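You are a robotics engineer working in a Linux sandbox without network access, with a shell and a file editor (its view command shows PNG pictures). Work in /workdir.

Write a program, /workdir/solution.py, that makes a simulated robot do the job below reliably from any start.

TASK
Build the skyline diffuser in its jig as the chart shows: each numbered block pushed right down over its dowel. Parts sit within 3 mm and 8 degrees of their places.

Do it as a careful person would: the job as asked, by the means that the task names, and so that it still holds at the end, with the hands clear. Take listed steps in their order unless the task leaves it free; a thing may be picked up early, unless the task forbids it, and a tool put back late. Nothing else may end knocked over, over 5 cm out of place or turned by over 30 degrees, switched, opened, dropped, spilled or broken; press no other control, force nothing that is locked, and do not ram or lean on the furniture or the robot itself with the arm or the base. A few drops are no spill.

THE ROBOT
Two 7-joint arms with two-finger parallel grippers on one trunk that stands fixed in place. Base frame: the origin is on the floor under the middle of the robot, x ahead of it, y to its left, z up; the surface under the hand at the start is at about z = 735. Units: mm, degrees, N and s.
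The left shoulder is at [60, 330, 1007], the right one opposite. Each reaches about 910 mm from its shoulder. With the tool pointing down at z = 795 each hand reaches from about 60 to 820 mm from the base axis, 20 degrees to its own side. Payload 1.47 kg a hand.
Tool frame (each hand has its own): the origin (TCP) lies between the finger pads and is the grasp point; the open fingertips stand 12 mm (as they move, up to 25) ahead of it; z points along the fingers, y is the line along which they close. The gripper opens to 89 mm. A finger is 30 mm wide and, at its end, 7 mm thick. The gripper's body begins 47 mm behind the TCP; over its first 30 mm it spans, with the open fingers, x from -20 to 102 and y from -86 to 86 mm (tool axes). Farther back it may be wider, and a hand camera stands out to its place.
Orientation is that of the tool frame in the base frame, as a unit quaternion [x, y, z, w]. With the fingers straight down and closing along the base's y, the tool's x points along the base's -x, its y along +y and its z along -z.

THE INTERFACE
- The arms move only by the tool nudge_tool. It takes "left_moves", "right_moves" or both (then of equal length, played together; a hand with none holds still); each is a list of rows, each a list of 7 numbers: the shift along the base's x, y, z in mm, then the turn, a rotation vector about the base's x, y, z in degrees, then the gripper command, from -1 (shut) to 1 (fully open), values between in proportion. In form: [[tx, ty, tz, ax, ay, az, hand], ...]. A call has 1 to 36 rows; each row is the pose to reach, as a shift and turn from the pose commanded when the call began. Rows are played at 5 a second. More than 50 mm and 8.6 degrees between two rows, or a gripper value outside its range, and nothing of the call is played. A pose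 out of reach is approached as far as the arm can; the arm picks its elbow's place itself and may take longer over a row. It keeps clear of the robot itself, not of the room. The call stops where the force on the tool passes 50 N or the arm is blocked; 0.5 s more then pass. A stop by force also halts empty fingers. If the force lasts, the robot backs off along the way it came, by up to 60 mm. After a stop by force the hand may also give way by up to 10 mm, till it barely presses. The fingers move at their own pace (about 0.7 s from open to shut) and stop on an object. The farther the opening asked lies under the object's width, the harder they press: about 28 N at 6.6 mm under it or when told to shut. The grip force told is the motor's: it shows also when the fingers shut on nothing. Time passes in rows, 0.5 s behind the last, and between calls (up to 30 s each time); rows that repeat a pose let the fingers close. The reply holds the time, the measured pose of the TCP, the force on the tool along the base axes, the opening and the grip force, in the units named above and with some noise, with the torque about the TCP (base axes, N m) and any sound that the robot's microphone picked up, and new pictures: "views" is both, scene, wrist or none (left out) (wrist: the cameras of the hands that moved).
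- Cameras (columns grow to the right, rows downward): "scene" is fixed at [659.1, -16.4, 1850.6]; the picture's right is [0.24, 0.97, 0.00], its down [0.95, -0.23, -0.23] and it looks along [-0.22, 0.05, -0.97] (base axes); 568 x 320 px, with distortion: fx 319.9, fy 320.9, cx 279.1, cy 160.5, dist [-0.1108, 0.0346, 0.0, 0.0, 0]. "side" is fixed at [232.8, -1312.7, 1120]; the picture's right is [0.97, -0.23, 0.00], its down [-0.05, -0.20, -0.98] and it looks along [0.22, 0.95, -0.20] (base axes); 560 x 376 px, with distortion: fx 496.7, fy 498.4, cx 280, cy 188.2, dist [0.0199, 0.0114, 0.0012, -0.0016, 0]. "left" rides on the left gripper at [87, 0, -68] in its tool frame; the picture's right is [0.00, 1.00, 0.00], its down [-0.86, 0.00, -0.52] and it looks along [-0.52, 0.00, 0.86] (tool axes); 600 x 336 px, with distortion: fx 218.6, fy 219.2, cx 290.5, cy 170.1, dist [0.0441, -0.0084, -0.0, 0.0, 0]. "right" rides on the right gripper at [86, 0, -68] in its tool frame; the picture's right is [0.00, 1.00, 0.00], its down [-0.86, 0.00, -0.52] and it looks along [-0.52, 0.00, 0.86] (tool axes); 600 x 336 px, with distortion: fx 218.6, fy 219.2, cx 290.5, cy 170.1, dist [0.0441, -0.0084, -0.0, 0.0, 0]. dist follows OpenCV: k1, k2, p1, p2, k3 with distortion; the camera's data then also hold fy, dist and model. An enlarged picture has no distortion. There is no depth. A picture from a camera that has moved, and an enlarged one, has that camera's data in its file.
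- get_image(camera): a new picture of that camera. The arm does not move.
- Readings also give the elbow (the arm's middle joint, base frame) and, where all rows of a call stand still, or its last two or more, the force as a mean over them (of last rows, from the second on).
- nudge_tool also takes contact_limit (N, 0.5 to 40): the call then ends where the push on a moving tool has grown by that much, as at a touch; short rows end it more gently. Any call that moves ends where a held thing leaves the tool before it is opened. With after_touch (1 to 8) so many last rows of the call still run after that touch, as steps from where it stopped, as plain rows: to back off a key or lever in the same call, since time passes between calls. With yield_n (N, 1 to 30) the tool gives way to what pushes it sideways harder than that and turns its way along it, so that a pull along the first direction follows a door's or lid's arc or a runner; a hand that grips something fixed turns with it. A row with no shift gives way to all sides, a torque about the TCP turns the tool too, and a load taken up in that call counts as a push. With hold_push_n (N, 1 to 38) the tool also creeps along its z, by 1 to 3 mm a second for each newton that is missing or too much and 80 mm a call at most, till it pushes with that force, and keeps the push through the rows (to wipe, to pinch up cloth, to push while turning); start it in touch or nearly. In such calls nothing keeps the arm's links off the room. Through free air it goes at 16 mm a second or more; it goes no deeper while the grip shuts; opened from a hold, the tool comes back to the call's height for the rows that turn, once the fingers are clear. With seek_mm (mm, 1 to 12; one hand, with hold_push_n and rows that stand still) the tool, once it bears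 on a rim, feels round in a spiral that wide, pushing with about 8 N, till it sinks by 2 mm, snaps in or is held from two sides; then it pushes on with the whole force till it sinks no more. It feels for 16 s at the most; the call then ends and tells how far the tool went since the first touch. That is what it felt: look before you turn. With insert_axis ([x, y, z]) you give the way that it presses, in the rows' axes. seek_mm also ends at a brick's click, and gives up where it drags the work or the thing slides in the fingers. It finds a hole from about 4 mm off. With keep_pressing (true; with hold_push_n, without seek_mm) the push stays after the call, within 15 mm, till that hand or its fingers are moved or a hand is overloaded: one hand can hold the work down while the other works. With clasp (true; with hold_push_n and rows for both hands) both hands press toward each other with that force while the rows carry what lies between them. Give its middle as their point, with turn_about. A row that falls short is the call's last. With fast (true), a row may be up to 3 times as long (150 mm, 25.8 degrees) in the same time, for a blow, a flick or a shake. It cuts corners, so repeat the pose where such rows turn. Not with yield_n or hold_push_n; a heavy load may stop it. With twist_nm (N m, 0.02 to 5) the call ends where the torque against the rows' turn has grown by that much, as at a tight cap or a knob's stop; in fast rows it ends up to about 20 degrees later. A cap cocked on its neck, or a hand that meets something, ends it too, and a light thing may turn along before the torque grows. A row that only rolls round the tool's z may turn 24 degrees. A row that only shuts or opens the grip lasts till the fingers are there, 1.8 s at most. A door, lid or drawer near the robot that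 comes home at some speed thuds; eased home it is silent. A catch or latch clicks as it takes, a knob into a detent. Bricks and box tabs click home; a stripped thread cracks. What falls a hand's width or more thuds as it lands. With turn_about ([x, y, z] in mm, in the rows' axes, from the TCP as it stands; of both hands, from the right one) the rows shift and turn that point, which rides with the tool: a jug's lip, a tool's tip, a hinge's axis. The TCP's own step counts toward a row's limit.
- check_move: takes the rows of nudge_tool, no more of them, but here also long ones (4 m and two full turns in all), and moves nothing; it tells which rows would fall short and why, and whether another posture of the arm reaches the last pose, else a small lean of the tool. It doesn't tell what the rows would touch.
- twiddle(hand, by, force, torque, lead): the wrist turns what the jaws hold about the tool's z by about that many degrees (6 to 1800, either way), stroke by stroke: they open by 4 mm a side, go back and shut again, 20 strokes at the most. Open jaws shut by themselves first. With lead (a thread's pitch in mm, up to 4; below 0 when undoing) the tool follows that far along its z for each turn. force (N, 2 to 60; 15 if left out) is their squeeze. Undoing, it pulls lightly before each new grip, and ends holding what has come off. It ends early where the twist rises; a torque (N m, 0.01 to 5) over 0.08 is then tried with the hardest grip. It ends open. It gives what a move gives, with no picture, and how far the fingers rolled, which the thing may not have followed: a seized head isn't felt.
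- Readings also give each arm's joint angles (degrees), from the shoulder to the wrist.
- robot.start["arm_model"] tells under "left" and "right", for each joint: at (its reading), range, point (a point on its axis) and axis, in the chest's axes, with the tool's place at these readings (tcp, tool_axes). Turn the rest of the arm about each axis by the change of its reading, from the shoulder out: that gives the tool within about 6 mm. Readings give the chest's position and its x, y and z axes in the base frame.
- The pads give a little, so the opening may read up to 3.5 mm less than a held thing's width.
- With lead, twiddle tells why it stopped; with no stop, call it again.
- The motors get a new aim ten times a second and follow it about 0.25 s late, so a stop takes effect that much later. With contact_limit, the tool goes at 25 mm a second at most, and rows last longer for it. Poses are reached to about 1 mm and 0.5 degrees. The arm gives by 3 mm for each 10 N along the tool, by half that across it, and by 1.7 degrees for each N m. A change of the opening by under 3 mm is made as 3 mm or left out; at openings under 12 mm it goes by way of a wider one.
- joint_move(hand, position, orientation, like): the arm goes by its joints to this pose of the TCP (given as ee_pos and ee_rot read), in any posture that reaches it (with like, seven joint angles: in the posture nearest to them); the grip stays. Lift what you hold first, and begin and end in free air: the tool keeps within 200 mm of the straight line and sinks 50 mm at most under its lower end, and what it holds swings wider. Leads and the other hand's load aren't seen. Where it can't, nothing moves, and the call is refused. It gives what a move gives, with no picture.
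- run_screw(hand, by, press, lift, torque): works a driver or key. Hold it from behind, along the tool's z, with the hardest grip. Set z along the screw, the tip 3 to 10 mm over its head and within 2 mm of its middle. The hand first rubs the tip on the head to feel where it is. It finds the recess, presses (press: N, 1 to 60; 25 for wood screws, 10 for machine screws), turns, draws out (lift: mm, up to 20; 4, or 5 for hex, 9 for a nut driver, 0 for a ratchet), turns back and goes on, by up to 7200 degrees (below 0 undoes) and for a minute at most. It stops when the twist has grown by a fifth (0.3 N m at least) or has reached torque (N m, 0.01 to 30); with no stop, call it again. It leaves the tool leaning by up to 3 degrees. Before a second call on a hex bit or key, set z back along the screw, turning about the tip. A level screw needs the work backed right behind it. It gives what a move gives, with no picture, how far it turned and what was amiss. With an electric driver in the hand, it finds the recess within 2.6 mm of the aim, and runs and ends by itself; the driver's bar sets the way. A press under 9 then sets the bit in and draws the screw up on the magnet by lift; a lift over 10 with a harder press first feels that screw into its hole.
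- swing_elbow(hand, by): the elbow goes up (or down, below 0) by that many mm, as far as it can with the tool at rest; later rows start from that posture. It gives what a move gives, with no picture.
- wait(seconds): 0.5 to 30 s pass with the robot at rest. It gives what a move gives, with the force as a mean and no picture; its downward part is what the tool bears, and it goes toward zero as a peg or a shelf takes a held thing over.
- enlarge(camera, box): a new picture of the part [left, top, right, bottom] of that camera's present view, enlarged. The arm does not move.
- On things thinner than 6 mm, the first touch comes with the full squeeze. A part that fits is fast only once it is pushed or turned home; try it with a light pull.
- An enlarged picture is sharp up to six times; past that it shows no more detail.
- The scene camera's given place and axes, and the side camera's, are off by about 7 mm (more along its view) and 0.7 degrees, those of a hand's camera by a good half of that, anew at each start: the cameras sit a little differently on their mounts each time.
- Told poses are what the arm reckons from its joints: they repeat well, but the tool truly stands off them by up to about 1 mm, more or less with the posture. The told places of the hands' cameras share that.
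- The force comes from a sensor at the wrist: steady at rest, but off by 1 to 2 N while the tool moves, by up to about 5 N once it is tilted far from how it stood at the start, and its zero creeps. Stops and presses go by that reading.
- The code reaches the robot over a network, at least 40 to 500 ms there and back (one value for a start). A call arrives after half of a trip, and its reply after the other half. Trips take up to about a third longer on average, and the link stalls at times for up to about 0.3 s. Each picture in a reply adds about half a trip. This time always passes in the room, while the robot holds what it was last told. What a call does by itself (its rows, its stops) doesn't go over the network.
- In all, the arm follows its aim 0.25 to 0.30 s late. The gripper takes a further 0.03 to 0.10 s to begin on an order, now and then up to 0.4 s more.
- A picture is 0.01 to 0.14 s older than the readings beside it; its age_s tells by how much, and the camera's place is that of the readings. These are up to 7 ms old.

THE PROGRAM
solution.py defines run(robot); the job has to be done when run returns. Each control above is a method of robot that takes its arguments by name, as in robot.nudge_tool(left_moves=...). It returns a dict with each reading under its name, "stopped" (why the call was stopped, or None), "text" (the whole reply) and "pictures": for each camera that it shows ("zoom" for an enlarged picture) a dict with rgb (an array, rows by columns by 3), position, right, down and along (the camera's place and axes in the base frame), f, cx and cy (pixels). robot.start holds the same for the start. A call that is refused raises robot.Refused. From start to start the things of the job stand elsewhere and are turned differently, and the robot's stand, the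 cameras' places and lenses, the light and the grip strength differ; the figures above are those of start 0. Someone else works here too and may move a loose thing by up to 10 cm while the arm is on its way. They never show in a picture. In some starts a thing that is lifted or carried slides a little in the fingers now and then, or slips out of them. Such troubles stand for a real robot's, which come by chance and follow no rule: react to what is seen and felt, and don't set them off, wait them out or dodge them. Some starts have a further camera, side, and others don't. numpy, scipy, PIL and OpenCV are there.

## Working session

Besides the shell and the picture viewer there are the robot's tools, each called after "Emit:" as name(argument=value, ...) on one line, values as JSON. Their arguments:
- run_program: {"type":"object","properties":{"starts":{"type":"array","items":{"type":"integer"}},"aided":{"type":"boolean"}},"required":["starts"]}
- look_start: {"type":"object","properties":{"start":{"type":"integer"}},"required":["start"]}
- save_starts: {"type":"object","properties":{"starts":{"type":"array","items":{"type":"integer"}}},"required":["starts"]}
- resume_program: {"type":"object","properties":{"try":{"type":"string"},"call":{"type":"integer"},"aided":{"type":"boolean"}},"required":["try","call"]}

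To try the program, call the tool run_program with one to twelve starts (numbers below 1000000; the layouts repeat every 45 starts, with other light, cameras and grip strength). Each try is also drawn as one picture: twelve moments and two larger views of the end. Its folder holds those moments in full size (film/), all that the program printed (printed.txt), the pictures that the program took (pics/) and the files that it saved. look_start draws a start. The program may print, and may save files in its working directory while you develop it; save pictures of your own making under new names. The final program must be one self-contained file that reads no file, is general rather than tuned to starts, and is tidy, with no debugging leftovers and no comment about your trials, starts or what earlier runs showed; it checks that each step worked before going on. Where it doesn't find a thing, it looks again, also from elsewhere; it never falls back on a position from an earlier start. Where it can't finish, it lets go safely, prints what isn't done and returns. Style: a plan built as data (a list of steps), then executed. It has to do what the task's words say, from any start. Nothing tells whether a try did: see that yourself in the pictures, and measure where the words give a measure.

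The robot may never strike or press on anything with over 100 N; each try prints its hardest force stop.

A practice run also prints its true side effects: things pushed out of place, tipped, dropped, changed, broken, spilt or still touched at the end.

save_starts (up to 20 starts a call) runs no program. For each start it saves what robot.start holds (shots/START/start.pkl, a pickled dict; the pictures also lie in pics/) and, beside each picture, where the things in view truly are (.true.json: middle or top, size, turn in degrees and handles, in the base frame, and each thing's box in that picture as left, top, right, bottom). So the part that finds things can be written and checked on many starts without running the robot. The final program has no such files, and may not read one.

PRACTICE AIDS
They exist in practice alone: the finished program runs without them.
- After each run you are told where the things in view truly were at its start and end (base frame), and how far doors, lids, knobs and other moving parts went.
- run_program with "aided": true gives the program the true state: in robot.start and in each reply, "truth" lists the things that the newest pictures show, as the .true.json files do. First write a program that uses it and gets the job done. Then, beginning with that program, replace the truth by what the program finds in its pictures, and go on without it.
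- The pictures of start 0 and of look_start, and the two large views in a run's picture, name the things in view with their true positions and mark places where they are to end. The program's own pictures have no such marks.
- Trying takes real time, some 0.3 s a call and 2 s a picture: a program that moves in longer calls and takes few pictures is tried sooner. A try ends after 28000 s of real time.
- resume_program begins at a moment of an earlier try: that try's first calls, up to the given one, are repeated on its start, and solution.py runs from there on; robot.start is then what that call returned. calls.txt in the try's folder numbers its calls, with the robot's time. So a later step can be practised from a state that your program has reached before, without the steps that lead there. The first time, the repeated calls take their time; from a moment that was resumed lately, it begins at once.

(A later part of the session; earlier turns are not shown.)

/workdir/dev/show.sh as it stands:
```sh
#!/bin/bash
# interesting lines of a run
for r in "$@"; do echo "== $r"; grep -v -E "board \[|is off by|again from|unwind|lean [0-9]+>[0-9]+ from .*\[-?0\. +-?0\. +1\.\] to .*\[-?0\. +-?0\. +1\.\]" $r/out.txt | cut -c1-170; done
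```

```bash
cd /workdir && cat src/55_fallen.py src/47_held.py; cat dev/logwrap.py
```

```text
# ---------------------------------------------------------------------------- fallen blocks

CUBE = np.array(list(itertools.product((-1, 1), repeat=3)))
AXIS_TURNS = np.array([frame(turn=turn)
                       for turn in Rotation.create_group("O").as_rotvec(degrees=True)])
# What has the colour of wood on the board: the jig's corners, the dowels and the brass plate.
TRIMMINGS = np.array(
    [box((x * across - 11, x * 101 - 11), (y * along, y * 113), (-BOARD_THICKNESS, 1))
     for x in (-1, 1) for y in (-1, 1) for across, along in ((51, 93), (81, 63))]
    + [frame(dowel) @ box((-7, 7), (-7, 7), (0, DOWEL_HEIGHT + 1)) for dowel in DOWELS]
    + [box((-91, -68), (-38, 38), (0, 1))])

# `wood` is 1 where a picture shows wood that nothing known accounts for, -1 where it shows
# no wood, and 0 where it doesn't tell.
Clue = namedtuple("Clue", "view wood")
Guess = namedtuple("Guess", "merit number pose")


def covered_by(view, boxes):
    """The pixels of a picture that boxes cover."""
    mask = np.zeros(view.rgb.shape[:2], np.uint8)
    for corners in (apply(solid, CUBE) for solid in boxes):
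        hull = cv2.convexHull(np.clip(view.project(corners) * 8, -1e6, 1e6).astype(np.int32))
        cv2.fillConvexPoly(mask, hull, 1, shift=3)
    return mask > 0


def clue_from(view, room, without=None):
    red, _, blue = cv2.split(cv2.GaussianBlur(view.rgb.astype(np.float32), (0, 0), 0.8))
    warmth = np.log((red + 4) / (blue + 4))
    blocks = [pose @ block_box(number, 2 if number in room.seated else 4)
              for number, pose in room.blocks.items() if number != without]
    hidden = covered_by(view, [*view.tool @ FINGERS, room.chart])
    known = covered_by(view, [*room.board @ TRIMMINGS, *blocks])
    grey = np.percentile(np.append(warmth[~hidden & ~known & (blue > 40)], 0), 25)
    wood = np.clip((warmth - grey - 0.3) / 0.1, -1, 1).astype(np.float32)
    wood[hidden | known] = 0
    return Clue(view, wood)


def blurred(clue, near, blur):
    """A clue's picture, blurred by so many mm at this point."""
    sigma = blur * clue.view.f / length(near - clue.view.eye)
    image = cv2.GaussianBlur(clue.wood, (0, 0), sigma, borderType=cv2.BORDER_CONSTANT)
    image[[0, -1]] = image[:, [0, -1]] = 0
    return image


def surface(half, spacing):
    """Points all over a box, and the area that each stands for as a vector along its normal."""
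    points, areas = [], []
    for axis, sign in itertools.product(range(3), (-1, 1)):
        ticks = [(np.arange(count) + 0.5) / count * 2 - 1 for count in np.ceil(2 * half / spacing)]
        ticks[axis] = [sign]
        face = np.array(list(itertools.product(*ticks))) * half
        points += list(face)
        areas += [np.eye(3)[axis] * sign * 4 * half.prod() / half[axis] / len(face)] * len(face)
    return np.float32(points), np.float32(areas)


def on_surface(view, image, poses, points, areas):
    """For each pose, an image's values at points of a body, and the area that each shows."""
    relative = np.float32(inverse(view.pose) @ poses)
    seen = relative[:, :3, :3] @ points.T + relative[:, :3, 3:]
    pixels = (seen[:, :2] / np.maximum(seen[:, 2:], 1)).swapaxes(1, 2) * view.f + view.middle
    eye = inverse(relative)[:, :3, 3]
    shown = np.maximum(eye @ areas.T - (points * areas).sum(1), 0) / length(eye)[:, None]
    return sample(image, pixels), shown


class Outline:
    """Tells how well poses of a block account for the wood in pictures."""

    def __init__(self, clues, room, number, near, grain):
        self.images = [(clue.view, blurred(clue, near, grain / 3)) for clue in clues]
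        self.body = surface(half_size(number), grain)
        self.halo = surface(half_size(number) + 8, 10)
        points = self.body[0]
        self.on_disc = (points[:, 2] == points[:, 2].max()) & (length(points[:, :2]) < DISC_RADIUS)
        self.solids = inverse(np.array(
            [room.board @ box((-92, 70), (-94, 94), (-100, -2)), room.table]
            + [pose @ block_box(other, -2) for other, pose in room.blocks.items()
               if other != number and length(pose[:2, 3] - near[:2]) < 150]))
        self.probes = surface(half_size(number), 14)

    def score(self, poses):
        """The area of wood that each pose accounts for, less what speaks against the pose."""
        total = 0
        for view, image in self.images:
            wood, shown = on_surface(view, image, poses, *self.body)
            total += (np.where(self.on_disc, -np.maximum(wood, 0), wood) * shown).sum(1)
        points, areas = self.probes
        relative = np.float32(self.solids[:, None] @ poses)
        inside = abs(relative[..., :3, :3] @ points.T + relative[..., :3, 3:]).max(2) < 1
        return total / len(self.images) - 0.3 * inside.any(0) @ length(areas)

    def shares(self, pose):
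        """What the pictures show of a pose, in parts of its area: wood, no wood, wood around it."""
        sums = np.zeros(4)
        for view, image in self.images:
            (wood,), (shown,) = on_surface(view, image, pose[None], *self.body)
            (wider,), (halo,) = on_surface(view, image, pose[None], *self.halo)
            within = np.maximum(wood, 0) @ shown
            sums += (within, np.maximum(-wood, 0) @ (shown * ~self.on_disc),
                     np.maximum(wider, 0) @ halo - within, shown.sum())
        return sums[:3] / sums[3]

    def merit(self, pose):
        """A pose's score, less for wood around it that it leaves unexplained."""
        wood, _, around = self.shares(pose)
        return self.score(pose[None])[0] * (1 - 1.5 * max(around, 0) / (wood + 1e-3))

    def climb(self, poses, keep, steps):
        """The best poses, each improved by random steps of these sizes."""
        random = np.random.default_rng(0)
        scores = self.score(poses)
        best = np.argsort(-scores)[:keep]
        poses, scores = poses[best], scores[best]
        for step in steps:
            changes = random.normal(0, step, (keep, 10, 6)) * (random.random((keep, 10, 6)) < 0.5)
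            turns = Rotation.from_rotvec(2 * changes[..., 3:].reshape(-1, 3), degrees=True)
            tried = shifted(np.repeat(poses[:, None], 10, 1), changes[..., :3])
            tried[..., :3, :3] = turns.as_matrix().reshape(keep, 10, 3, 3) @ tried[..., :3, :3]
            tried = np.concatenate([poses[:, None], tried], 1)
            gains = np.column_stack([scores, self.score(tried[:, 1:].reshape(-1, 4, 4)).reshape(keep, 10)])
            poses, scores = tried[range(keep), gains.argmax(1)], gains.max(1)
        return poses[np.argsort(-scores)]


def stray_wood(clues, room, count):
    """The points over the table that look most like the middle of an unknown wooden thing."""
    x, y, z = np.meshgrid(np.arange(-260, 200, 8), np.arange(-640, 560, 8), np.arange(5, 170, 15))
    points = apply(room.board, np.stack([x, y, z], -1))
    votes = np.zeros(x.shape, np.float32)
    for clue in clues:
        pixels = clue.view.project(points).reshape(len(x), -1, 2)
        wood = sample(blurred(clue, clue.view.eye * (1, 1, 0) + UP * TABLE, 6), pixels).reshape(x.shape)
        votes += np.minimum(wood, 2 * wood)
    best = votes.max(2)
    best -= 1.5 * cv2.blur(np.maximum(best, 0), (15, 15))
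    points = np.take_along_axis(points, votes.argmax(2)[..., None, None], 2)[:, :, 0]
    found = []
    while best.max() > 0.5 and len(found) < count:
        found.append(points.reshape(-1, 3)[best.argmax()])
        best[length((points - found[-1])[..., :2]) < 45] = 0
    return found


def rough_poses(clues, room, number, near):
    """Likely poses of a block that takes in this point, the best first, and that one's merit."""
    reach = height_of(number) / 2 - 10
    turns = [frame(turn=UP * yaw) @ frame(turn=(0, pitch, 0)) @ frame(turn=UP * roll)
             for pitch, roll in ((0, 0), (180, 0), (90, 0), (65, 0), (115, 0), (40, 0), (140, 0),
                                 (90, 30), (90, -30))
             for yaw in range(0, 360, 15)]
    poses = np.array([frame(near + UP * z) @ turn @ frame(UP * along) for turn in turns
                      for along in np.linspace(-reach, reach, 2 + number // 3) for z in (0, 10)])
    outline = Outline(clues, room, number, near, 10)
    poses = outline.climb(poses, 12, np.geomspace(7, 1.5, 14))
    return Guess(outline.merit(poses[0]), number, poses)


def likely_places(clues, room):
    """Where the missing blocks seem to be, the likeliest place first."""
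    guesses = [rough_poses(clues, room, number, near)
               for near in stray_wood(clues, room, 5 + 2 * len(room.missing))
               for number in room.missing]
    places = []
    for guess in sorted(guesses, key=lambda guess: -guess.merit):
        if all(length(guess.pose[0, :3, 3] - place) > 50 for place in places):
            places.append(guess.pose[0, :3, 3])
    return places


def fallen_block(clues, room, near):
    """The missing block that best fits what pictures show near a point, or None."""
    guesses = []
    for number in room.missing:
        poses = rough_poses(clues, room, number, near).pose
        outline = Outline(clues, room, number, near, 4)
        pose = outline.climb((poses[:4, None] @ AXIS_TURNS).reshape(-1, 4, 4), 4, np.geomspace(3, 1, 8))[0]
        pose = outline.climb(pose @ AXIS_TURNS, 1, np.geomspace(1.5, 0.2, 30))[0]
        wood, bare, around = outline.shares(pose)
        print(f"  fit {number} {pose[:3, 3].round(1)} {pose[:3, 2].round(2)} up {pose[2, :3].round(2)} shares {wood:.2f} {bare:.2f} {around:.2f}")  # DEBUG
        if wood > 0.15 and bare < 0.2 * wood and around < 0.4 * wood:
            guesses.append(Guess(outline.merit(pose), number, levelled(pose, number, room)))
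    return max(guesses, key=lambda guess: guess.merit, default=None)


def levelled(pose, number, room):
    """A pose that is nearly flat on a face, made quite so."""
    rest = min(AXIS_TURNS, key=lambda rest: lean_of(pose @ rest))
    if lean_of(pose @ rest) > 4:
        return pose
    flat = frame(pose[:3, 3], UP * bearing((pose @ rest)[:3, 0])) @ inverse(rest)
    gaps = pose[2, 3] - abs(flat[2, :3]) @ half_size(number) - room.floors(pose[:3, 3])
    return shifted(flat, -UP * gaps[abs(gaps) < 4].sum())


def stands_as_known(view, room, number):
    """Whether a picture agrees with the pose in which a block is thought to be."""
    pose = room.blocks[number]
    outline = Outline([clue_from(view, room, number)], room, number, pose[:3, 3], 4)
    wood, bare, _ = outline.shares(pose)
    print(f"  as known {wood:.2f} {bare:.2f}")  # DEBUG
    return bare < 0.03 + 0.2 * wood


def viewpoint(room, arm, point, side):
    """A free tool pose whose camera looks down at a point from one side, or None."""
    for distance in (230, 140):
        eye = point * (1, 1, 0) + distance * side + UP * (TABLE + 335)
        tools = [camera_at(arm, eye, bearing(eye - arm.shoulder) + twist, tilt)
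                 for twist in (0, 45, -45, 90, -90) for tilt in (30, 15, 0)]
        for tool in tools:
            x, y, z = apply(inverse(tool @ arm.mount), point)
            if (abs(x) < 0.9 * z and -0.45 * z < y < 0.1 * z and reaches(arm, tool)
                    and not overlaps(arm_boxes(arm, [tool]), room.obstacles()).any()):
                return tool
    return None


# ---------------------------------------------------------------------------- a block in the hand

def top_corners(number, pose, margin=0.0):
    return apply(pose, [np.multiply((x, y, 1), half_size(number) + [margin, margin, 0])
                        for x in (-1, 1) for y in (-1, 1)])


def held_disc(view, number, held):
    """The disc of a block between the fingers, where it can only have turned about the tool's y."""
    angles = np.arange(-30, 30, 0.1)
    normals = [(view.tool @ frame(turn=(0, angle, 0)) @ held)[:3, 2] for angle in angles]
    for outline in white_outlines(view):
        rays = view.rays(outline)
        misfits = [circle_facing(rays, normal)[1] for normal in normals] + 1e-5 * abs(angles)
        disc = read_disc(view, outline, normals[misfits.argmin()], DISC_RADIUS, BLOCK_PRINTS)
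        if disc.number == number and disc.match > 0.7:
            return disc
    return None


import pickle as _pickle, time as _time, builtins as _b
_DROPS=(0.0,0)
_T={}
class _Log:
    def __init__(s,robot):
        s._r=robot;s.start=robot.start;s.Refused=robot.Refused;s.log=[('start',{},s._slim(robot.start,True))];s.cpu=_time.process_time()
        s.rng=np.random.default_rng(int(robot.start['pictures']['scene']['rgb'].sum())+_DROPS[1]);s.n=0
    def _slim(s,r,keep=False):
        r=dict(r)
        for t in r.get('truth',[]):
            if 'diffuser block' in t['name']: _T[round((t['size'][2]-20)/10)]=t
        if not keep: r['pictures']={k:dict(p,rgb=None) for k,p in r.get('pictures',{}).items()}
        return r
    def _call(s,name,**kw):
        try: r=getattr(s._r,name)(**kw)
        except s._r.Refused as e:
            s.log.append((name,kw,('refused',str(e))));print('REFUSED',name,e);raise
        s.log.append((name,kw,s._slim(r)));return r
    def __getattr__(s,name):
        def call(**kw):
            key=[k for k in kw if k.endswith('_moves')]
            if name=='nudge_tool' and _DROPS[0] and s.n<_DROPS[1] and 'contact_limit' not in kw:
                rows=kw[key[0]]
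                if rows[0][6]==-1 and len(rows)>=7 and np.hypot(*rows[-1][:2])>40 and s.rng.random()<_DROPS[0]:
                    k=int(s.rng.integers(2,len(rows)-1));s.n+=1
                    s._call(name,**{key[0]:rows[:k]+[r[:6]+[0.1] for r in rows[k:k+2]]+[rows[k+1][:6]+[0.1]]},views='none')
                    r=dict(s._call(name,**{key[0]:[[0,0,0,0,0,0,-1]]*2},views='none'));r['stopped']='TEST DROP at %s'%r[key[0][:-6]+'_ee_pos'];return r
            return s._call(name,**kw)
        return call
_out=[];_L=[None]
def print(*a,**k): _out.append('%3d '%len(_L[0].log)+' '.join(map(str,a)))
def _pack(v):
    v=copy.copy(v);v.rgb=cv2.imencode('.png',v.rgb)[1];return v.__dict__
_ff=Job.find_fallen
def _find_fallen(self,views):
    room=dict(copy.deepcopy(self.room.__dict__));n=len(views);miss=self.room.missing
    print('FALLEN',miss)
    try: _ff(self,views)
    finally:
        for k in miss:
            if k in _T: print('  truth',k,_T[k]['centre'],'yaw',_T[k]['yaw'],'tilt',_T[k].get('tilt',0),'ERR',(self.room.blocks[k][:3,3]-_T[k]['centre']).round(1) if k in self.room.blocks else None,'lean %.0f'%lean_of(self.room.blocks[k]) if k in self.room.blocks else '')
        _pickle.dump(dict(room=room,views=[_pack(v) for v in views],n=n,truth=dict(_T),after=dict(self.room.blocks)),open('fallen%03d.pkl'%len(_L[0].log),'wb'))
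Job.find_fallen=_find_fallen
_run=run
def run(robot):
    L=_L[0]=_Log(robot)
    try: _run(L)
    except Exception:
        import traceback;_out.append(traceback.format_exc());raise
    finally:
        _pickle.dump(L.log,open('log.pkl','wb'))
        print('cpu %.0f s, calls %d, test drops %d'%(_time.process_time()-L.cpu,len(L.log),L.n))
        open('out.txt','w').write('\n'.join(_out)+'\n');_b.print('\n'.join(l[:120] for l in _out[-2:]))
```

```bash
cd /workdir && cat src/30_board.py src/40_disc.py src/45_chart.py; cat dev/judge.py dev/util.py dev/offline.py
```

```text
# ---------------------------------------------------------------------------- the board

DOWEL_MIDDLES = DOWELS + UP * 3.6


def dowel_spots(view):
    """Pixels of the small bright things on a dark ground, at the size that dowels have."""
    level = TABLE + BOARD_THICKNESS + DOWEL_MIDDLES[0, 2]
    x, y = np.meshgrid(np.arange(150, 1000, 0.7), np.arange(-750, 750, 0.7))
    ground = np.dstack([x, y, np.full(x.shape, level)])
    red = sample(view.rgb[..., 0], view.project(ground))
    behind = cv2.morphologyEx(red, cv2.MORPH_OPEN, np.ones((29, 29), np.uint8)).astype(float)
    peak = cv2.dilate(red, np.ones((21, 21), np.uint8)).astype(float)
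    bright = (red > 0.72 * behind + 0.28 * peak) & (peak > 1.8 * behind + 20)
    _, _, stats, middles = cv2.connectedComponentsWithStats(bright.astype(np.uint8))
    area, width, depth = (stats[:, [4, 2, 3]] * [0.49, 0.7, 0.7]).T
    fits = (area > 45) & (area < 300) & (area > 0.5 * width * depth) & (abs(width - depth) < 14)
    spots = np.column_stack([middles[fits] * 0.7 + [150, -750], np.full(fits.sum(), level)])
    return spots[view.shows(spots, 7 * view.f / (view.eye[2] - level))]


def match_dowels(spots, board, reach):
    """For each dowel its nearest spot, and whether that is within reach."""
    apart = length(apply(board, DOWEL_MIDDLES)[:, None, :2] - spots[:, :2])
    return spots[apart.argmin(1)], apart.min(1) < reach


def find_board(view):
    """The board's rough pose from its twelve dowels and its brass plate, or None."""
    spots = dowel_spots(view)
    for a, b in itertools.permutations(spots, 2):
        if abs(length(a - b) - 3 * DOWEL_PITCH) > 7:
            continue
        board = frame((a + b) / 2 * [1, 1, 0] + UP * (TABLE + BOARD_THICKNESS),
                      UP * (bearing(a - b) - 90))
        plate = apply(board, [[(x, y, 0) for x in range(-82, -73, 2) for y in range(-28, 29, 4)]])
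        if match_dowels(spots, board, 5)[1].sum() >= 11 and view.shows(plate).all():
            red, _, blue = sample(view.rgb, view.project(plate))[0].mean(0)
            if red > 1.6 * blue + 10:
                return board
    return None


# Points that a hand's camera saw, in one picture or more. They are given in the frame `origin`,
# which lies in the board's frame or the base's, and which may be off by about `doubt`.
Sighting = namedtuple("Sighting", "on_board origin doubt points views pixels")


def dowel_pixels(view, board):
    """The pixel of each dowel of a roughly known board (NaN where hidden), or None."""
    spots = dowel_spots(view)
    shifts = (spots[:, None] - apply(board, DOWEL_MIDDLES)).reshape(-1, 3)
    matches = [match_dowels(spots, shifted(board, shift), 5) for shift in shifts if length(shift) < 30]
    nearest, found = max(matches, key=lambda match: match[1].sum(), default=(None, []))
    return np.where(found[:, None], view.project(nearest), np.nan) if sum(found) >= 10 else None


def calibrate(arm, board):
    """Fits a hand camera's true seat, and the board as that hand reckons it, to its sightings."""
    def unpack(values):
        return frame(values[:3], values[3:6]), board @ frame(values[6:9], UP * values[9])

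    def misses(values):
        mount_error, fitted = unpack(values)
        parts = [values[:3] / 3, values[3:6] / 0.35, [fitted[2, 3] - TABLE - BOARD_THICKNESS]]
        for sighting, sway in zip(arm.sightings, values[10:].reshape(-1, 3)):
            origin = fitted @ sighting.origin if sighting.on_board else sighting.origin
            points = apply(origin, sighting.points + sway)
            parts += [sway / sighting.doubt] + [
                (view.project(points, view.told @ mount_error) - pixels).ravel() * 2000 / view.f
                for view, pixels in zip(sighting.views, sighting.pixels)]
        return np.nan_to_num(np.concatenate(parts))

    fit = least_squares(misses, np.zeros(10 + 3 * len(arm.sightings)))
    fit = least_squares(misses, fit.x, loss="soft_l1", ftol=1e-4)
    arm.mount_error, arm.board = unpack(fit.x)


# ---------------------------------------------------------------------------- numbered discs

DISC_RADIUS = 14.17
ANGLES = np.radians(np.arange(0, 360, 3))
CIRCLE = np.column_stack([np.cos(ANGLES), np.sin(ANGLES)])
RIM = DISC_RADIUS * CIRCLE[::30] @ np.eye(2, 3)
RINGS = np.linspace(0.05, 0.85, 17)
POLAR = RINGS[:, None, None] * CIRCLE
# The printed digits 0 to 9, as 20 rows of 16 dots.
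DIGITS = (
    "07e00ff01ff83c3c381c381c381e781e781e781e781e781e381e381e381c381c3c3c1ff80ff007e0",
    "03c00fc01fc03fc031c001c001c001c001c001c001c001c001c001c001c001c001c007e03ffe3ffe",
    "07e01ff83ff83c3c781c001c003c003c007800f801f003e007800f001e003c007c007ffe7ffe7ffc",
    "0fe01ff03ff8783c703c003c003c003803f003e003f00078003c001c001e781c783c3ffc1ff807e0",
    "00f800f801f801f803f8073806380e381c381838383870387038ffffffffffff0038003800380038",
    "3ffc3ffc3c0038003800380038003bf03ff87e7c383c001e001e001e001e701e783c3ffc1ff007c0",
    "07e00ff01ff83c3c38107800780070c073f07ff87c3c783c781c781c781c381c3c3c1ff80ff807e0",
    "7ffe7ffe7ffe001c003c0038007000f000e001e001c003c003800780078007000f000f000f000f00",
    "07c01ff03e78383c781c781c381c3c381ff00ff01ef0383c781c701e701e781c781c3e781ff007c0",
    "0fc01ff03ff87838783c703c701c701c783c783c3ffc1fdc0f1c001c001c003c38783ff81ff00fc0",
)

Disc = namedtuple("Disc", "number pose match")


def ellipse_points(ellipse):
    middle, axes, angle = ellipse
    return middle + (CIRCLE * axes / 2) @ frame(turn=UP * angle)[:2, :2].T


def off_ellipse(points, ellipse):
    """How far outside of an ellipse points lie, in pixels."""
    middle, axes, angle = ellipse
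    own = (points - middle) @ frame(turn=UP * angle)[:2, :2]
    return length(own) * (1 - 1 / np.maximum(length(own / axes * 2), 1e-6))


def peak_of(scores):
    """Where each row has its greatest value, between the columns."""
    column = scores[:, 1:-1].argmax(1) + 1
    before, at, after = (scores[np.arange(len(scores)), column + step] for step in (-1, 0, 1))
    return column + np.clip(0.5 * (before - after) / np.minimum(before - 2 * at + after, -1e-6), -1, 1)


def white_outlines(view):
    """The outlines of all white ellipses, as pixels."""
    red, _, blue = cv2.split(cv2.GaussianBlur(view.rgb.astype(np.float32), (0, 0), 0.6))
    masks = [blue > level for level in np.geomspace(18, 240, 32)]
    masks += [blue > ratio * red + 4 for ratio in (0.35, 0.45, 0.55, 0.65, 0.75)]
    ellipses = []
    for mask in masks:
        contours, tree = cv2.findContours(mask.astype(np.uint8), cv2.RETR_CCOMP, cv2.CHAIN_APPROX_NONE)
        for contour, (_, _, _, parent) in zip(contours, tree[0] if contours else []):
            if parent >= 0 or len(contour) < 30:
                continue
            points = contour[:, 0].astype(np.float32)
            ellipse = cv2.fitEllipse(points)
            short, long = sorted(ellipse[1])
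            if short > max(8, 0.2 * long):
                rough = np.percentile(abs(off_ellipse(points, ellipse)), 90)
                if rough < 0.55 + 0.012 * short:
                    ellipses.append((rough / short, ellipse))
    outlines = []
    for _, ellipse in sorted(ellipses, key=lambda pair: pair[0]):
        middle, short = np.array(ellipse[0]), min(ellipse[1])
        if any(length(outline.mean(0) - middle) < short / 3 for outline in outlines):
            continue
        rough = ellipse_points(ellipse)
        outward = unit(rough - middle)
        steps = np.linspace(-1, 1, 21) * (2 + 0.03 * short)
        profiles = sample(blue, rough[:, None] + steps[:, None] * outward[:, None])
        drop = cv2.GaussianBlur(-np.gradient(profiles, axis=1), (0, 0), 1.5)
        outline = rough + outward * np.interp(peak_of(drop), range(21), steps)[:, None]
        misses = abs(off_ellipse(outline, cv2.fitEllipse(outline.astype(np.float32))))
        if np.median(misses) < 0.3 + 0.01 * short:
            outlines.append(outline[misses <= 3 * np.median(misses)])
    return outlines


def circle_normals(rays):
    """The two ways in which a circle can face whose outline lies on these rays."""
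    x, y, z = unit(rays).T
    a, b, c, d, e, f = np.linalg.svd(np.column_stack(
        [x * x, y * y, z * z, 2 * x * y, 2 * x * z, 2 * y * z]), full_matrices=False)[2][-1]
    cone = np.array([[a, d, e], [d, b, f], [e, f, c]])
    (low, middle, high), axes = np.linalg.eigh(-cone * np.sign(np.linalg.det(cone)))
    along = axes[:, 0] * -np.sign(axes[:, 0] @ rays.mean(0)) * np.sqrt((middle - low) / (high - low))
    across = axes[:, 2] * np.sqrt((high - middle) / (high - low))
    return [along + across, along - across]


def circle_facing(rays, normal):
    """A circle of radius 1 with this normal: its pose from the eye, and how unround it is."""
    pose = np.eye(4)
    pose[:3, :3] = Rotation.align_vectors([normal], [UP])[0].as_matrix()
    own = rays @ pose[:3, :3]
    flat = own[:, :2] / np.maximum(-own[:, 2:], 1e-3)
    middle = np.linalg.lstsq(np.column_stack([2 * flat, np.ones(len(flat))]),
                             (flat ** 2).sum(1), rcond=None)[0][:2]
    radii = length(flat - middle)
    pose[:3, 3] = pose[:3, :3] @ np.r_[middle, -1] / radii.mean()
    return pose, radii.std() / radii.mean()


def normalised(ink):
    weights = np.broadcast_to(RINGS[:, None], ink.shape)
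    ink = (ink - np.average(ink, weights=weights)) * np.sqrt(weights)
    return ink / max(np.linalg.norm(ink), 1e-9)


def print_of(number, size, rise, underlined):
    """The ink of a number on its disc, ring by ring."""
    dots = np.hstack([np.unpackbits(bytearray.fromhex(DIGITS[int(digit)])).reshape(20, 16)
                      for digit in str(number)])
    dots = np.pad(dots, 1).astype(np.float32)
    x, y = np.meshgrid(np.linspace(-1, 1, 101), np.linspace(-1, 1, 101))
    dot = 0.062 * size * (0.72 if number > 9 else 1)
    ink = sample(dots, np.dstack([x, rise - y]) / dot + (np.array(dots.shape[::-1]) - 1) / 2)
    if underlined:
        ink[(abs(x) < 0.38) & (abs(y + 0.64) < 0.05)] = 1
    return normalised(sample(cv2.GaussianBlur(ink, (0, 0), 2), 50 + 50 * POLAR))


BLOCK_PRINTS = np.array([print_of(number, 0.88, 0.1, True) for number in NUMBERS])
CHART_PRINTS = np.array([print_of(number, 1.0, 0.0, False) for number in NUMBERS])


def read_disc(view, outline, normal, radius, prints):
    """The disc with this outline, given how it faces. Its y is the upright of its number."""
    pose, unround = circle_facing(view.rays(outline), normal)
    pose[:3, 3] = view.eye + radius * pose[:3, 3]
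    pixels = view.project(apply(pose, radius * POLAR @ np.eye(2, 3)))
    ink = normalised(-sample(view.rgb[..., 1], pixels).astype(float))
    matches = np.fft.irfft((np.fft.rfft(ink) * np.fft.rfft(prints).conj()).sum(1))
    best = matches.max(1).argmax()
    step = peak_of(np.pad(matches[[best]], [(0, 0), (1, 1)], "wrap"))[0] - 1
    return Disc(NUMBERS[best], pose @ frame(turn=UP * step * 360 / len(ANGLES)),
                matches.max() - 3 * unround)


def upright_blocks(view, outlines):
    """The discs of the blocks that stand upright, placed by their size in the picture."""
    discs = [read_disc(view, outline, UP, DISC_RADIUS, BLOCK_PRINTS) for outline in outlines]
    return [disc for disc in discs if disc.match > 0.78]


# ---------------------------------------------------------------------------- the chart

CHART_DISC_RADIUS = 24.4
CHART_CELLS = DOWELS[:, [1, 0, 2]] / DOWEL_PITCH * [-64.5, 69.5, 0]


def read_chart(view):
    """The chart's numbers in reading order and the pose of their grid, or None."""
    discs = {}
    for outline in white_outlines(view):
        disc = max((read_disc(view, outline, normal, CHART_DISC_RADIUS, CHART_PRINTS)
                    for normal in circle_normals(view.rays(outline))), key=lambda d: d.match)
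        if disc.match > 0.75 and disc.match > getattr(discs.get(disc.number), "match", 0):
            discs[disc.number] = disc
    if len(discs) < len(NUMBERS):
        return None
    pixels = np.array([view.project(discs[number].pose[:3, 3]) for number in NUMBERS])
    right = unit(sum(view.project(apply(disc.pose, (10, 0, 0))) - view.project(disc.pose[:3, 3])
                     for disc in discs.values()))
    rows = np.argsort(pixels @ [-right[1], right[0]]).reshape(3, 4)
    order = np.concatenate([row[np.argsort(pixels[row] @ right)] for row in rows])

    def unpack(values):
        return frame(values[:3], UP * values[3]) @ frame(turn=(values[4], 0, 0))

    middle = np.median([disc.pose[:3, 3] for disc in discs.values()], axis=0)
    fit = least_squares(
        lambda values: (view.project(apply(unpack(values), CHART_CELLS)) - pixels[order]).ravel(),
        [*middle, bearing(middle) - 90, 60])
    if abs(fit.fun).max() > 6 * view.f / length(middle - view.eye):
        return None
    return [NUMBERS[index] for index in order], unpack(fit.x)
import sys,pickle,glob,numpy as np
ORDER=[9,6,4,7,3,2,10,11,1,5,12,8]
for r in sys.argv[1:]:
    try: o=open(r+'/out.txt').read().strip().split('\n')
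    except Exception: print(r,'no out');continue
    c=lambda w:sum(w in l for l in o)
    print(r[5:],'slips',c('left the'),'slid',c('slid'),'fallen',c('FALLEN'),'notaken',c('not taken'),'notconf',c('not confirmed'),'cannot',c('cannot follow'),'seek',c('seek'),'stuck',c('stuck'),'|',o[-1][4:60],'|',[l[:120] for l in o if 'Stopped:' in l or 'Error' in l])
import sys,glob,pickle,json,os,numpy as np,cv2
def load(run):
    """log entries with pictures filled in"""
    L=pickle.load(open(run+'/log.pkl','rb'))
    files=[f for f in sorted(glob.glob(run+'/pics/*.png')) if not os.path.basename(f).startswith('000_')]
    files.sort(key=lambda f:int(os.path.basename(f).split('_')[0]))
    i=0
    for name,kw,r in L[1:]:
        if isinstance(r,dict):
            for k,p in r['pictures'].items():
                p['file']=files[i];i+=1
    assert i==len(files),(i,len(files))
    return L
def pic(p):
    return dict(p,rgb=cv2.imread(p['file'])[:,:,::-1].copy()) if p.get('rgb') is None else p
def sheet(ims,out='tmp/a.png',cols=3,size=(600,336),labels=None):
    o=[]
    for i,im in enumerate(ims):
        im=cv2.resize(np.ascontiguousarray(im[:,:,::-1]),size,interpolation=cv2.INTER_AREA);cv2.putText(im,str(labels[i] if labels else i),(3,15),0,.5,(0,0,255));o.append(im)
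    while len(o)%cols:o.append(o[0]*0)
    cv2.imwrite(out,np.vstack([np.hstack(o[i:i+cols]) for i in range(0,len(o),cols)]))
def src(*names):
    g={'__name__':'sol'}
    exec(compile(''.join(open(f).read() for f in sorted(glob.glob('/workdir/src/*.py'))),'/workdir/tmp/all.py','exec'),g)
    open('/workdir/tmp/all.py','w').write(''.join(open(f).read() for f in sorted(glob.glob('/workdir/src/*.py'))))
    del g["__name__"]
    return g
if __name__=='__main__':
    L=load(sys.argv[1]);P=[(i,p) for i,(n,k,r) in enumerate(L) if i and isinstance(r,dict) for p in r['pictures'].values()]
    a=int(sys.argv[2]) if len(sys.argv)>2 else 0;b=int(sys.argv[3]) if len(sys.argv)>3 else 999
    P=[x for x in P if a<=x[0]<=b]
    sheet([pic(p)['rgb'] for i,p in P],cols=4,size=(450,252),labels=[i for i,p in P])
import sys;sys.path.insert(0,'dev')
from util import *
globals().update(src())
import time
np.set_printoptions(suppress=True,precision=1,linewidth=200)
ORDER=[9,6,4,7,3,2,10,11,1,5,12,8]
def layout(s):
    T={}
    for f in glob.glob(f'shots/{s}/pics/*.true.json'):
        for t in json.load(open(f))['things']:
            T[round((t['size'][2]-20)/10) if 'diffuser block' in t['name'] and 'size' in t else t['name']]=t
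    return T
class R: pass
def setup(s):
    T=layout(s);r=R();r.start=pickle.load(open(f'shots/{s}/start.pkl','rb'))
    arms=[Arm(r,h) for h in HANDS]
    for a in arms: a.joints=np.zeros(7)
    if 'diffuser board' not in T: return None
    b=T['diffuser board'];board=frame(np.add(b['centre'],(10,0,0)))
    c=T.get('diffuser chart',dict(centre=np.add(b['centre'],(230,-230,127)),yaw=-90))
    chart=frame(c['centre'],UP*c['yaw'])@frame((-62,-19,0),(58,0,0))
    room=Room(board,chart)
    for n in NUMBERS:
        if n in T: room.blocks[n]=frame(T[n]['centre'],UP*T[n]['yaw'])
    room.mark_spots()
    for n in NUMBERS: room.blocks.setdefault(n,AWAY)
    return room,arms,board
def desc(m):
    g=m.grip;t=np.degrees(np.arcsin(np.clip(g[2,0],-1,1)));return f'{m.number}{m.arm.side[0]}{t:+.0f}'
if __name__=='__main__':
  for s in map(int,sys.argv[1:]):
    x=setup(s)
    if not x: print(s,'no board');continue
    room,arms,board=x;out=[];t0=time.time()
    for n in NUMBERS:
        if room.blocks[n][2,3]<0: out.append(f'({n}?)')
        seat=board@frame(DOWELS[ORDER.index(n)]+UP*height_of(n)/2)
        for k in range(5):
            if room.blocks[n][2,3]<0: break
            m=next_move(room,arms,n,seat)
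            if not m: out.append(f'FAIL{n}');break
            room.blocks[m.number]=m.goal
            done=m.number==n and length(m.goal[:3,3]-seat[:3,3])<1
            out.append(desc(m)+(f'/{m.cost:.0f}' if done else '>aside'))
            if done: break
        room.blocks[n]=seat;room.seated.add(n)
    print(s,board[:2,3],f'{time.time()-t0:.0f}s',' '.join(out),flush=True)
```

```bash
cd /workdir && dev/show.sh runs/019_start24 | head -50; dev/show.sh runs/019_start34 | head -40
```

```text
== runs/019_start24
 65 Block 1: TEST DROP at [489.6, 82.3, 816.2]
 88 Block 1: TEST DROP at [473.6, 119.6, 828.7]
117 Block 1: TEST DROP at [522.4, 43.7, 828.2]
151   not confirmed 1
184   not confirmed 1
200   not confirmed 1
215   not confirmed 1
230   not confirmed 1
268   not confirmed 1
283   not confirmed 1
299   not confirmed 1
315   not confirmed 1
330   not confirmed 1
345   not confirmed 1
360   not confirmed 1
376   not confirmed 1
392   not confirmed 1
427   not confirmed 1
444   not confirmed 1
459   not confirmed 1
459 Stopped: block 1 did not go down over its dowel. Not done: seat block 1, seat block 2, seat block 3, seat block 4, seat block 5, seat block 6, seat block 7, seat bloc
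459 cpu 26 s, calls 459, test drops 3
== runs/019_start34
 98   slid [ 0.2 -0.1 -0.4] -1.2
 98   seek from 9.8
115 Block 3: TEST DROP at [563.1, -107.1, 903.2]
130   not confirmed 3
140   not confirmed 3
149   not confirmed 3
158   not confirmed 3
167   not confirmed 3
176   not confirmed 3
185   not confirmed 3
194   not confirmed 3
203   not confirmed 3
239   not confirmed 3
247   not confirmed 3
256   not confirmed 3
265   not confirmed 3
274   not confirmed 3
283   not confirmed 3
292   not confirmed 3
301   not confirmed 3
310   not confirmed 3
319   not confirmed 3
319 Stopped: block 3 did not go down over its dowel. Not done: seat block 3, seat block 4, seat block 5, seat block 6, seat block 7, seat block 8, seat block 9, seat bloc
319 cpu 21 s, calls 319, test drops 1
```

```bash
cd /workdir && dev/show.sh runs/019_start29 runs/019_start30 runs/019_start35
```

```text
== runs/019_start29
189 Block 8: TEST DROP at [525.6, -85.8, 921.7]
224 FALLEN [8]
246   fit 8 [ 521.9 -188.2  753.1] [ 0.73 -0.69  0.  ] up [-0.  1.  0.] shares 0.81 0.05 -0.06
246   truth 8 [521.0, -186.0, 755.0] yaw -134.0 tilt 90 ERR [ 0.9 -2.2  0. ] lean 90
246 move 8 right cost 12 lean 30>60 from [ 522. -188.  755.] [ 0.7 -0.7  0. ] to [ 475. -174.  785.] [0. 0. 1.]
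250   as known 0.59 0.02
255 Block 8: TEST DROP at [506.9, -191.2, 819.4]
290 FALLEN [8]
312   fit 8 [ 507.7 -194.1  754.2] [ 0.98  0.18 -0.01] up [-0.05 -1.   -0.01] shares 0.84 0.04 -0.07
312   truth 8 [508.0, -193.0, 755.0] yaw -80.0 tilt 90 ERR [-0.3 -1.1  0. ] lean 90
312 move 8 right cost 12 lean 30>60 from [ 508. -194.  755.] [1.  0.2 0. ] to [ 475. -214.  785.] [0. 0. 1.]
316   as known 0.00 0.00
321 Block 8: TEST DROP at [475.4, -229.2, 819.0]
324   slid [-24.2  -0.4  11.7] -0.6
329   as known 0.00 0.00
329 move 8 right cost 15 lean 30>60 from [ 508. -194.  755.] [1.  0.2 0. ] to [ 475. -214.  785.] [0. 0. 1.]
333   as known 0.00 0.00
339   slid [ 0.9 -1.   0.5] 0.0
388 Block 10: TEST DROP at [586.6, 7.1, 982.0]
423 FALLEN [10]
441   fit 10 [681.9 117.9 760.4] [ 0.84  0.53 -0.11] up [-0.99  0.   -0.11] shares 0.75 0.01 -0.05
441   truth 10 [681.0, 119.0, 761.0] yaw 122.0 tilt 96 ERR [ 0.9 -1.1 -0.6] lean 97
441 Stopped: no way was found to bring block 10 to its dowel. Not done: seat block 10, seat block 11, seat block 12, take the hands away
441 cpu 36 s, calls 441, test drops 4
== runs/019_start30
 85   seek from 9.4
135 Block 4: TEST DROP at [519.1, -222.3, 871.0]
199 Block 6: stopped in row 5 (right hand): the held thing left the tool; the commanded pose is now the measured one
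233 FALLEN [6]
252   fit 6 [ 653.2 -424.6  753.8] [ 0.52 -0.85 -0.02] up [-1.   -0.02 -0.02] shares 0.94 0.00 -0.08
252   truth 6 [652.0, -424.0, 755.0] yaw 95.0 tilt 90 ERR [ 1.2 -0.6  0. ] lean 90
252 move 6 right cost 19 lean 45>45 from [ 653. -425.  755.] [ 0.5 -0.9  0. ] to [ 482. -351.  755.] [0. 1. 0.]
256   as known 0.99 0.00
266   as known 0.97 0.00
266 move 6 right cost 12 lean 30>60 from [ 482. -351.  755.] [0. 1. 0.] to [ 482. -351.  775.] [0. 0. 1.]
272   as known 0.80 0.00
274   not taken 6 False 58.3
276   as known 0.00 0.88
276   not confirmed 6
309 FALLEN [6]
331   fit 6 [ 534.6 -294.7  754.6] [ 0.08  1.   -0.02] up [ 0.    1.   -0.02] shares 0.94 0.00 -0.08
331   truth 6 [533.0, -295.0, 755.0] yaw -95.0 tilt 90 ERR [1.6 0.3 0. ] lean 90
331 move 6 right cost 11 lean 30>60 from [ 535. -295.  755.] [0.1 1.  0. ] to [ 482. -316.  775.] [0. 0. 1.]
335   as known 0.76 0.01
340 Block 6: TEST DROP at [481.8, -331.8, 809.2]
343   slid [-26.3   0.3   8.9] -0.1
348   as known 0.76 0.00
348 move 6 right cost 14 lean 30>60 from [ 535. -295.  755.] [0.1 1.  0. ] to [ 482. -316.  775.] [0. 0. 1.]
352   as known 0.80 0.00
359   slid [1.4 0.2 0.5] -0.6
399   slid [ 1.  -0.2 -0.3] -2.2
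399   seek from 8.4
449 Block 10: TEST DROP at [573.9, 3.1, 985.0]
485 FALLEN [10]
500   fit 10 [675.3  59.4 755.3] [0.99 0.11 0.02] up [-0.12  0.99  0.02] shares 0.89 0.05 0.04
500   truth 10 [673.0, 62.0, 757.0] yaw 98.0 tilt 88 ERR [ 2.3 -2.6 -1.7] lean 89
500 Stopped: no way was found to bring block 10 to its dowel. Not done: seat block 10, seat block 11, seat block 12, take the hands away
500 cpu 39 s, calls 500, test drops 3
== runs/019_start35
 90 Block 1: TEST DROP at [628.4, 11.7, 873.8]
140 Block 2: TEST DROP at [606.6, -71.7, 835.1]
175 FALLEN [2]
197   fit 2 [482.2 -47.7 754.2] [-0.02  0.01 -1.  ] up [-0.02  0.01 -1.  ] shares 0.90 0.03 -0.06
197   truth 2 [482.0, -48.0, 755.0] yaw 39.0 tilt 180 ERR [0.2 0.3 0. ] lean 180
197 Stopped: no way was found to bring block 2 to its dowel. Not done: seat block 2, seat block 3, seat block 4, seat block 5, seat block 6, seat block 7, seat block 8, s
197 cpu 153 s, calls 197, test drops 2
```

```bash
cd /workdir && cat dev/calls.py; python3 dev/calls.py runs/019_start24 118 200 | cut -c1-170; python3 dev/util.py runs/019_start24 118 200
```

```text
import sys,pickle,numpy as np
np.set_printoptions(suppress=True,precision=1,linewidth=220)
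L=pickle.load(open(sys.argv[1]+'/log.pkl','rb'));a=int(sys.argv[2]);b=int(sys.argv[3]) if len(sys.argv)>3 else len(L)
for i in range(a%len(L),min(b+1,len(L))):
    n,k,r=L[i]
    if not isinstance(r,dict): print(i,n,r);continue
    if n=='nudge_tool':
        s='left' if 'left_moves' in k else 'right';rows=k[s+'_moves']
        print(i,s[0],len(rows),np.array(rows[-1]),{x:y for x,y in k.items() if 'moves' not in x and x!='views'},'t',r['t'],r[s+'_ee_pos'],r[s+'_ft_force'],'w',r[s+'_gripper_width'],(r['stopped'] or '')[:200])
        if len(sys.argv)>4: print('    ',r['text'])
    else: print(i,n,k)
118 check_move {'right_moves': [[-5.027093393242126, -20.141160291972017, 4.843133148980996, 1.8092718625534958, -0.04891571959555984, -5.3495543216179104, 0.303370786516
119 r 18 [ -85.5 -342.4   82.3   24.4  -23.9  -88.6    0.3] {} t 172.7 [436.9, -298.3, 1047.3] [0.2, 0.3, -0.1] w 58.0 
120 enlarge {'camera': 'right', 'box': [0, 0, 600, 336]}
121 check_move {'right_moves': [[37.50295592361624, -0.02997937226433578, 0.0024947649508249015, -0.018862904224154476, -0.011099109265753308, 0.0036880679521870056, 0.30
122 r 5 [150.   -0.1   0.   -0.1  -0.    0.    0.3] {} t 174.6 [587.0, -299.2, 1046.9] [0.0, 0.1, 0.1] w 58.0 
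123 enlarge {'camera': 'right', 'box': [0, 0, 600, 336]}
124 r 9 [-257.  -131.2   32.8   -0.1   16.     0.     0.3] {} t 177.2 [329.7, -429.6, 1080.0] [0.0, 0.1, 0.0] w 58.0 
125 joint_move {'hand': 'right', 'position': [330.0, -430.0, 1080.0], 'like': [0, -40, 0, 135, 0, 70, 0], 'orientation': [0.9914448613738104, 7.992424175358916e-18, 0.130
126 check_move {'left_moves': [[17.85468944332257, -28.04995416058739, -5.464444353328645, 5.532836136349009e-16, -2.666666666666662, 3.303102075343358e-16, 0.30337078651
127 l 7 [ 107.1 -168.3  -32.8   -0.   -16.     0.     0.3] {} t 181.0 [436.5, 261.4, 1047.0] [0.1, 0.2, -0.9] w 58.0 
128 enlarge {'camera': 'left', 'box': [0, 0, 600, 336]}
129 check_move {'left_moves': [[37.54711024949518, 0.022520627735673315, 0.016000041002143917, -0.015179758112794322, -0.011093186750137981, 0.02254787447086171, 0.303370
130 l 5 [150.2   0.1   0.1  -0.1  -0.    0.1   0.3] {} t 182.8 [587.4, 261.5, 1047.3] [0.1, 0.0, -0.1] w 58.0 
131 enlarge {'camera': 'left', 'box': [0, 0, 600, 336]}
132 l 9 [-257.2  168.4   32.8   -0.    16.     0.1    0.3] {} t 185.5 [330.6, 430.3, 1080.2] [0.4, 0.1, -0.5] w 58.0 
133 check_move {'right_moves': [[17.66394123148831, 35.17002750364759, -3.2466736467322335, 0.029094144091914367, -1.5939631106021381, 0.020425007522642067, 0.30337078651
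134 r 11 [176.6 351.7 -32.5   0.3 -15.9   0.2   0.3] {} t 188.3 [506.2, -77.5, 1047.4] [-0.2, 0.0, 0.2] w 58.0 
135 r 2 [ 0.7 -1.2 -0.1 -0.5 -0.1 -0.4  0.3] {} t 189.4 [507.4, -79.9, 1047.4] [-0.1, 0.2, 0.2] w 58.0 
136 enlarge {'camera': 'right', 'box': [0, 0, 600, 336]}
137 check_move {'right_moves': [[-0.013817630553489835, -37.96399174890574, -0.0020020940196445736, -0.0009199472555997967, -0.004441512096053987, 0.003312623322944858, 0
138 r 11 [  -0.1 -379.6   -0.    -0.    -0.     0.     0.3] {} t 192.5 [506.9, -459.7, 1047.2] [-0.3, 0.0, 0.2] w 58.0 
139 enlarge {'camera': 'right', 'box': [0, 0, 600, 336]}
140 check_move {'right_moves': [[-19.998686256170572, 32.255564723438056, -3.328891215577414, 0.0036808162365661616, -0.0049352141359785195, 0.0010207806077289375, 0.3033
141 r 10 [-180.   290.3  -30.     0.    -0.     0.     0.3] {} t 195.3 [326.6, -169.2, 1017.0] [0.2, -0.3, -0.1] w 58.0 
142 enlarge {'camera': 'right', 'box': [0, 0, 600, 336]}
143 r 8 [   3.2 -261.2   62.8    0.1   16.     0.     0.3] {} t 197.7 [330.1, -430.3, 1079.9] [-0.1, 0.0, 0.1] w 58.0 
144 check_move {'left_moves': [[16.102557878175958, -35.29997499668406, -2.980606010906513, -7.548232636024902e-19, -1.454545454545454, 1.8386389542122365e-16, 0.30337078
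145 l 12 [ 177.1 -388.3  -32.8   -0.   -16.     0.     0.3] {} t 200.9 [507.6, 41.8, 1047.4] [0.3, 0.0, -0.2] w 58.0 
146 enlarge {'camera': 'left', 'box': [0, 0, 600, 336]}
147 check_move {'left_moves': [[-0.9882644498786703, 3.807679501126948, -11.173294656673079, 0.05268100570508149, 0.9420208303746206, -6.401536740373626, 0.30337078651685
148 l 18 [ -16.8   64.7 -189.9   15.2   10.9 -108.     0.3] {} t 205.7 [490.5, 106.6, 857.6] [-0.2, 0.3, 0.0] w 58.0 
149 enlarge {'camera': 'left', 'box': [0, 0, 600, 336]}
150 enlarge {'camera': 'left', 'box': [245, 138, 334, 220]}
151 l 20 [-160.5  323.5  222.6    0.    -0.   108.8    0.3] {} t 210.7 [329.8, 430.3, 1080.5] [0.5, 0.2, -0.3] w 58.0 
152 joint_move {'hand': 'left', 'position': [330.0, 430.0, 1080.0], 'like': [0, -40, 0, 135, 0, 70, 0], 'orientation': [0.9914448613738104, 7.992424175358916e-18, 0.13052
153 check_move {'right_moves': [[21.38788246297662, 26.260055007295136, -6.533347293464658, 1.461411130199177e-18, -3.1999999999999997, 3.8078645612455575e-16, 0.30337078
154 r 6 [106.9 131.3 -32.7  -0.  -16.    0.    0.3] {} t 214.1 [436.9, -298.5, 1047.1] [-0.2, -0.3, 0.0] w 58.0 
155 enlarge {'camera': 'right', 'box': [0, 0, 600, 336]}
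156 check_move {'right_moves': [[37.50295592361624, -0.014979372264292579, 0.017494764950924946, 0.014264234923889736, -0.011107233136076948, 0.012875035312564698, 0.3033
157 r 5 [150.   -0.1   0.1   0.1  -0.    0.1   0.3] {} t 216.0 [587.9, -299.0, 1047.6] [-0.5, -0.1, 0.2] w 58.0 
158 enlarge {'camera': 'right', 'box': [0, 0, 600, 336]}
159 r 9 [-257.2 -131.2   32.6    0.    16.     0.     0.3] {} t 218.6 [329.6, -429.9, 1080.4] [-0.1, 0.0, -0.3] w 58.0 
160 check_move {'left_moves': [[17.788022776655907, -28.06662082725404, -5.481111019995296, 0.007365607223030746, -2.637637046121435, -0.018582975871705643, 0.30337078651
161 l 7 [ 106.7 -168.4  -32.9    0.   -15.8   -0.1    0.3] {} t 220.7 [436.5, 261.4, 1047.3] [-0.2, -0.1, -0.1] w 58.0 
162 enlarge {'camera': 'left', 'box': [0, 0, 600, 336]}
163 check_move {'left_moves': [[37.54711024949518, 0.022520627735673315, -0.006499958997892463, -0.008281796124670332, -0.01110426441444739, -0.0022967451883855075, 0.303
164 l 5 [150.2   0.1  -0.   -0.   -0.   -0.    0.3] {} t 222.6 [586.9, 261.2, 1046.9] [-0.2, -0.1, -0.3] w 58.0 
165 enlarge {'camera': 'left', 'box': [0, 0, 600, 336]}
166 l 9 [-257.1  168.4   32.9   -0.    16.    -0.     0.3] {} t 225.2 [329.6, 429.5, 1079.6] [0.2, 0.1, -0.2] w 58.0 
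167 check_move {'right_moves': [[17.69394123148834, 35.13002750364757, -3.2666736467322153, -3.585277425255128e-16, -1.5999999999999956, 1.9241196565672192e-16, 0.3033707
168 r 11 [176.9 351.3 -32.7  -0.  -16.    0.    0.3] {} t 228.1 [506.5, -78.6, 1047.8] [-0.1, -0.1, 0.1] w 58.0 
169 enlarge {'camera': 'right', 'box': [0, 0, 600, 336]}
170 check_move {'right_moves': [[0.013182369446496978, -38.00299174890573, -0.014002094019588185, -0.004792508032334066, 0.009723845860301809, -0.008461591326457477, 0.30
171 r 11 [   0.1 -380.    -0.1   -0.     0.1   -0.1    0.3] {} t 231.2 [506.9, -459.6, 1047.3] [-0.2, 0.0, -0.1] w 58.0 
172 enlarge {'camera': 'right', 'box': [0, 0, 600, 336]}
173 check_move {'right_moves': [[-19.998686256170572, 32.252231390104726, -3.3322245489107445, 0.007360101382252677, 0.010807446227410401, 0.002041136069112874, 0.3033707
174 r 10 [-180.   290.3  -30.     0.1    0.1    0.     0.3] {} t 234.0 [326.6, -168.0, 1017.5] [-0.1, -0.1, -0.1] w 58.0 
175 enlarge {'camera': 'right', 'box': [0, 0, 600, 336]}
176 r 8 [   3.2 -261.5   62.6    0.    16.    -0.1    0.3] {} t 236.4 [330.0, -429.9, 1080.3] [-0.1, 0.0, 0.0] w 58.0 
177 check_move {'left_moves': [[16.102557878175958, -35.29997499668406, -2.980606010906513, -7.548232636024902e-19, -1.454545454545454, 1.8386389542122365e-16, 0.30337078
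178 l 12 [ 177.1 -388.3  -32.8   -0.   -16.     0.     0.3] {} t 239.5 [506.7, 41.6, 1047.9] [0.0, -0.1, -0.1] w 58.0 
179 enlarge {'camera': 'left', 'box': [0, 0, 600, 336]}
180 check_move {'left_moves': [[-0.982711316410473, 3.8105457214810627, -11.182118186084836, 0.05178929049284127, 0.9356596237147852, -6.339679868622332, 0.30337078651685
181 l 18 [ -16.7   64.8 -190.1   15.    10.9 -107.     0.3] {} t 244.3 [490.4, 106.1, 856.7] [-0.1, -0.1, -0.3] w 58.0 
182 enlarge {'camera': 'left', 'box': [0, 0, 600, 336]}
183 enlarge {'camera': 'left', 'box': [245, 139, 334, 221]}
184 l 20 [-160.3  323.7  222.9    0.1    0.   107.8    0.3] {} t 249.5 [329.5, 430.3, 1080.0] [0.2, 0.0, -0.3] w 58.0 
185 joint_move {'hand': 'left', 'position': [330.0, 430.0, 1080.0], 'like': [0, -40, 0, 135, 0, 70, 0], 'orientation': [0.9914448613738104, 7.992424175358916e-18, 0.13052
186 check_move {'right_moves': [[21.38788246297662, 26.260055007295136, -6.533347293464658, 1.461411130199177e-18, -3.1999999999999997, 3.8078645612455575e-16, 0.30337078
187 r 6 [106.9 131.3 -32.7  -0.  -16.    0.    0.3] {} t 252.9 [436.5, -298.1, 1047.0] [-0.4, -0.2, 0.1] w 58.0 
188 enlarge {'camera': 'right', 'box': [0, 0, 600, 336]}
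189 check_move {'right_moves': [[37.53295592361627, -0.04497937226432214, 0.02499476495086128, -0.012880452274746731, -0.011097987012870065, 0.014266360211364211, 0.30337
190 r 5 [150.1  -0.2   0.1  -0.1  -0.    0.1   0.3] {} t 254.7 [587.5, -299.1, 1047.4] [-0.3, -0.1, 0.3] w 58.0 
191 enlarge {'camera': 'right', 'box': [0, 0, 600, 336]}
192 r 9 [-257.1 -131.2   32.6   -0.1   16.     0.1    0.3] {} t 257.4 [330.4, -429.9, 1079.4] [-0.2, -0.1, -0.1] w 58.0 
193 check_move {'left_moves': [[17.80468944332256, -28.06662082725404, -5.431111019995342, 0.04471976300938045, -2.656534208277434, -0.008290998670968589, 0.3033707865168
194 l 7 [ 106.8 -168.4  -32.6    0.3  -15.9   -0.     0.3] {} t 259.5 [436.7, 261.0, 1047.0] [-0.3, -0.9, -0.5] w 58.0 
195 enlarge {'camera': 'left', 'box': [0, 0, 600, 336]}
196 check_move {'left_moves': [[3.4277988803613084, -9.268882507489678, -11.166235833143674, 0.04638914551950203, 0.9379238965182722, -6.396236036369321, 0.30337078651685
197 l 18 [  58.3 -157.6 -189.8   15.1   10.9 -107.9    0.3] {} t 264.4 [494.9, 104.2, 857.6] [0.4, 0.0, 0.1] w 58.0 
198 enlarge {'camera': 'left', 'box': [0, 0, 600, 336]}
199 enlarge {'camera': 'left', 'box': [245, 138, 334, 219]}
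200 l 20 [-165.2  326.   222.6   -0.1    0.1  108.7    0.3] {} t 269.4 [329.5, 430.2, 1079.8] [0.1, -0.4, -0.6] w 58.0 
```

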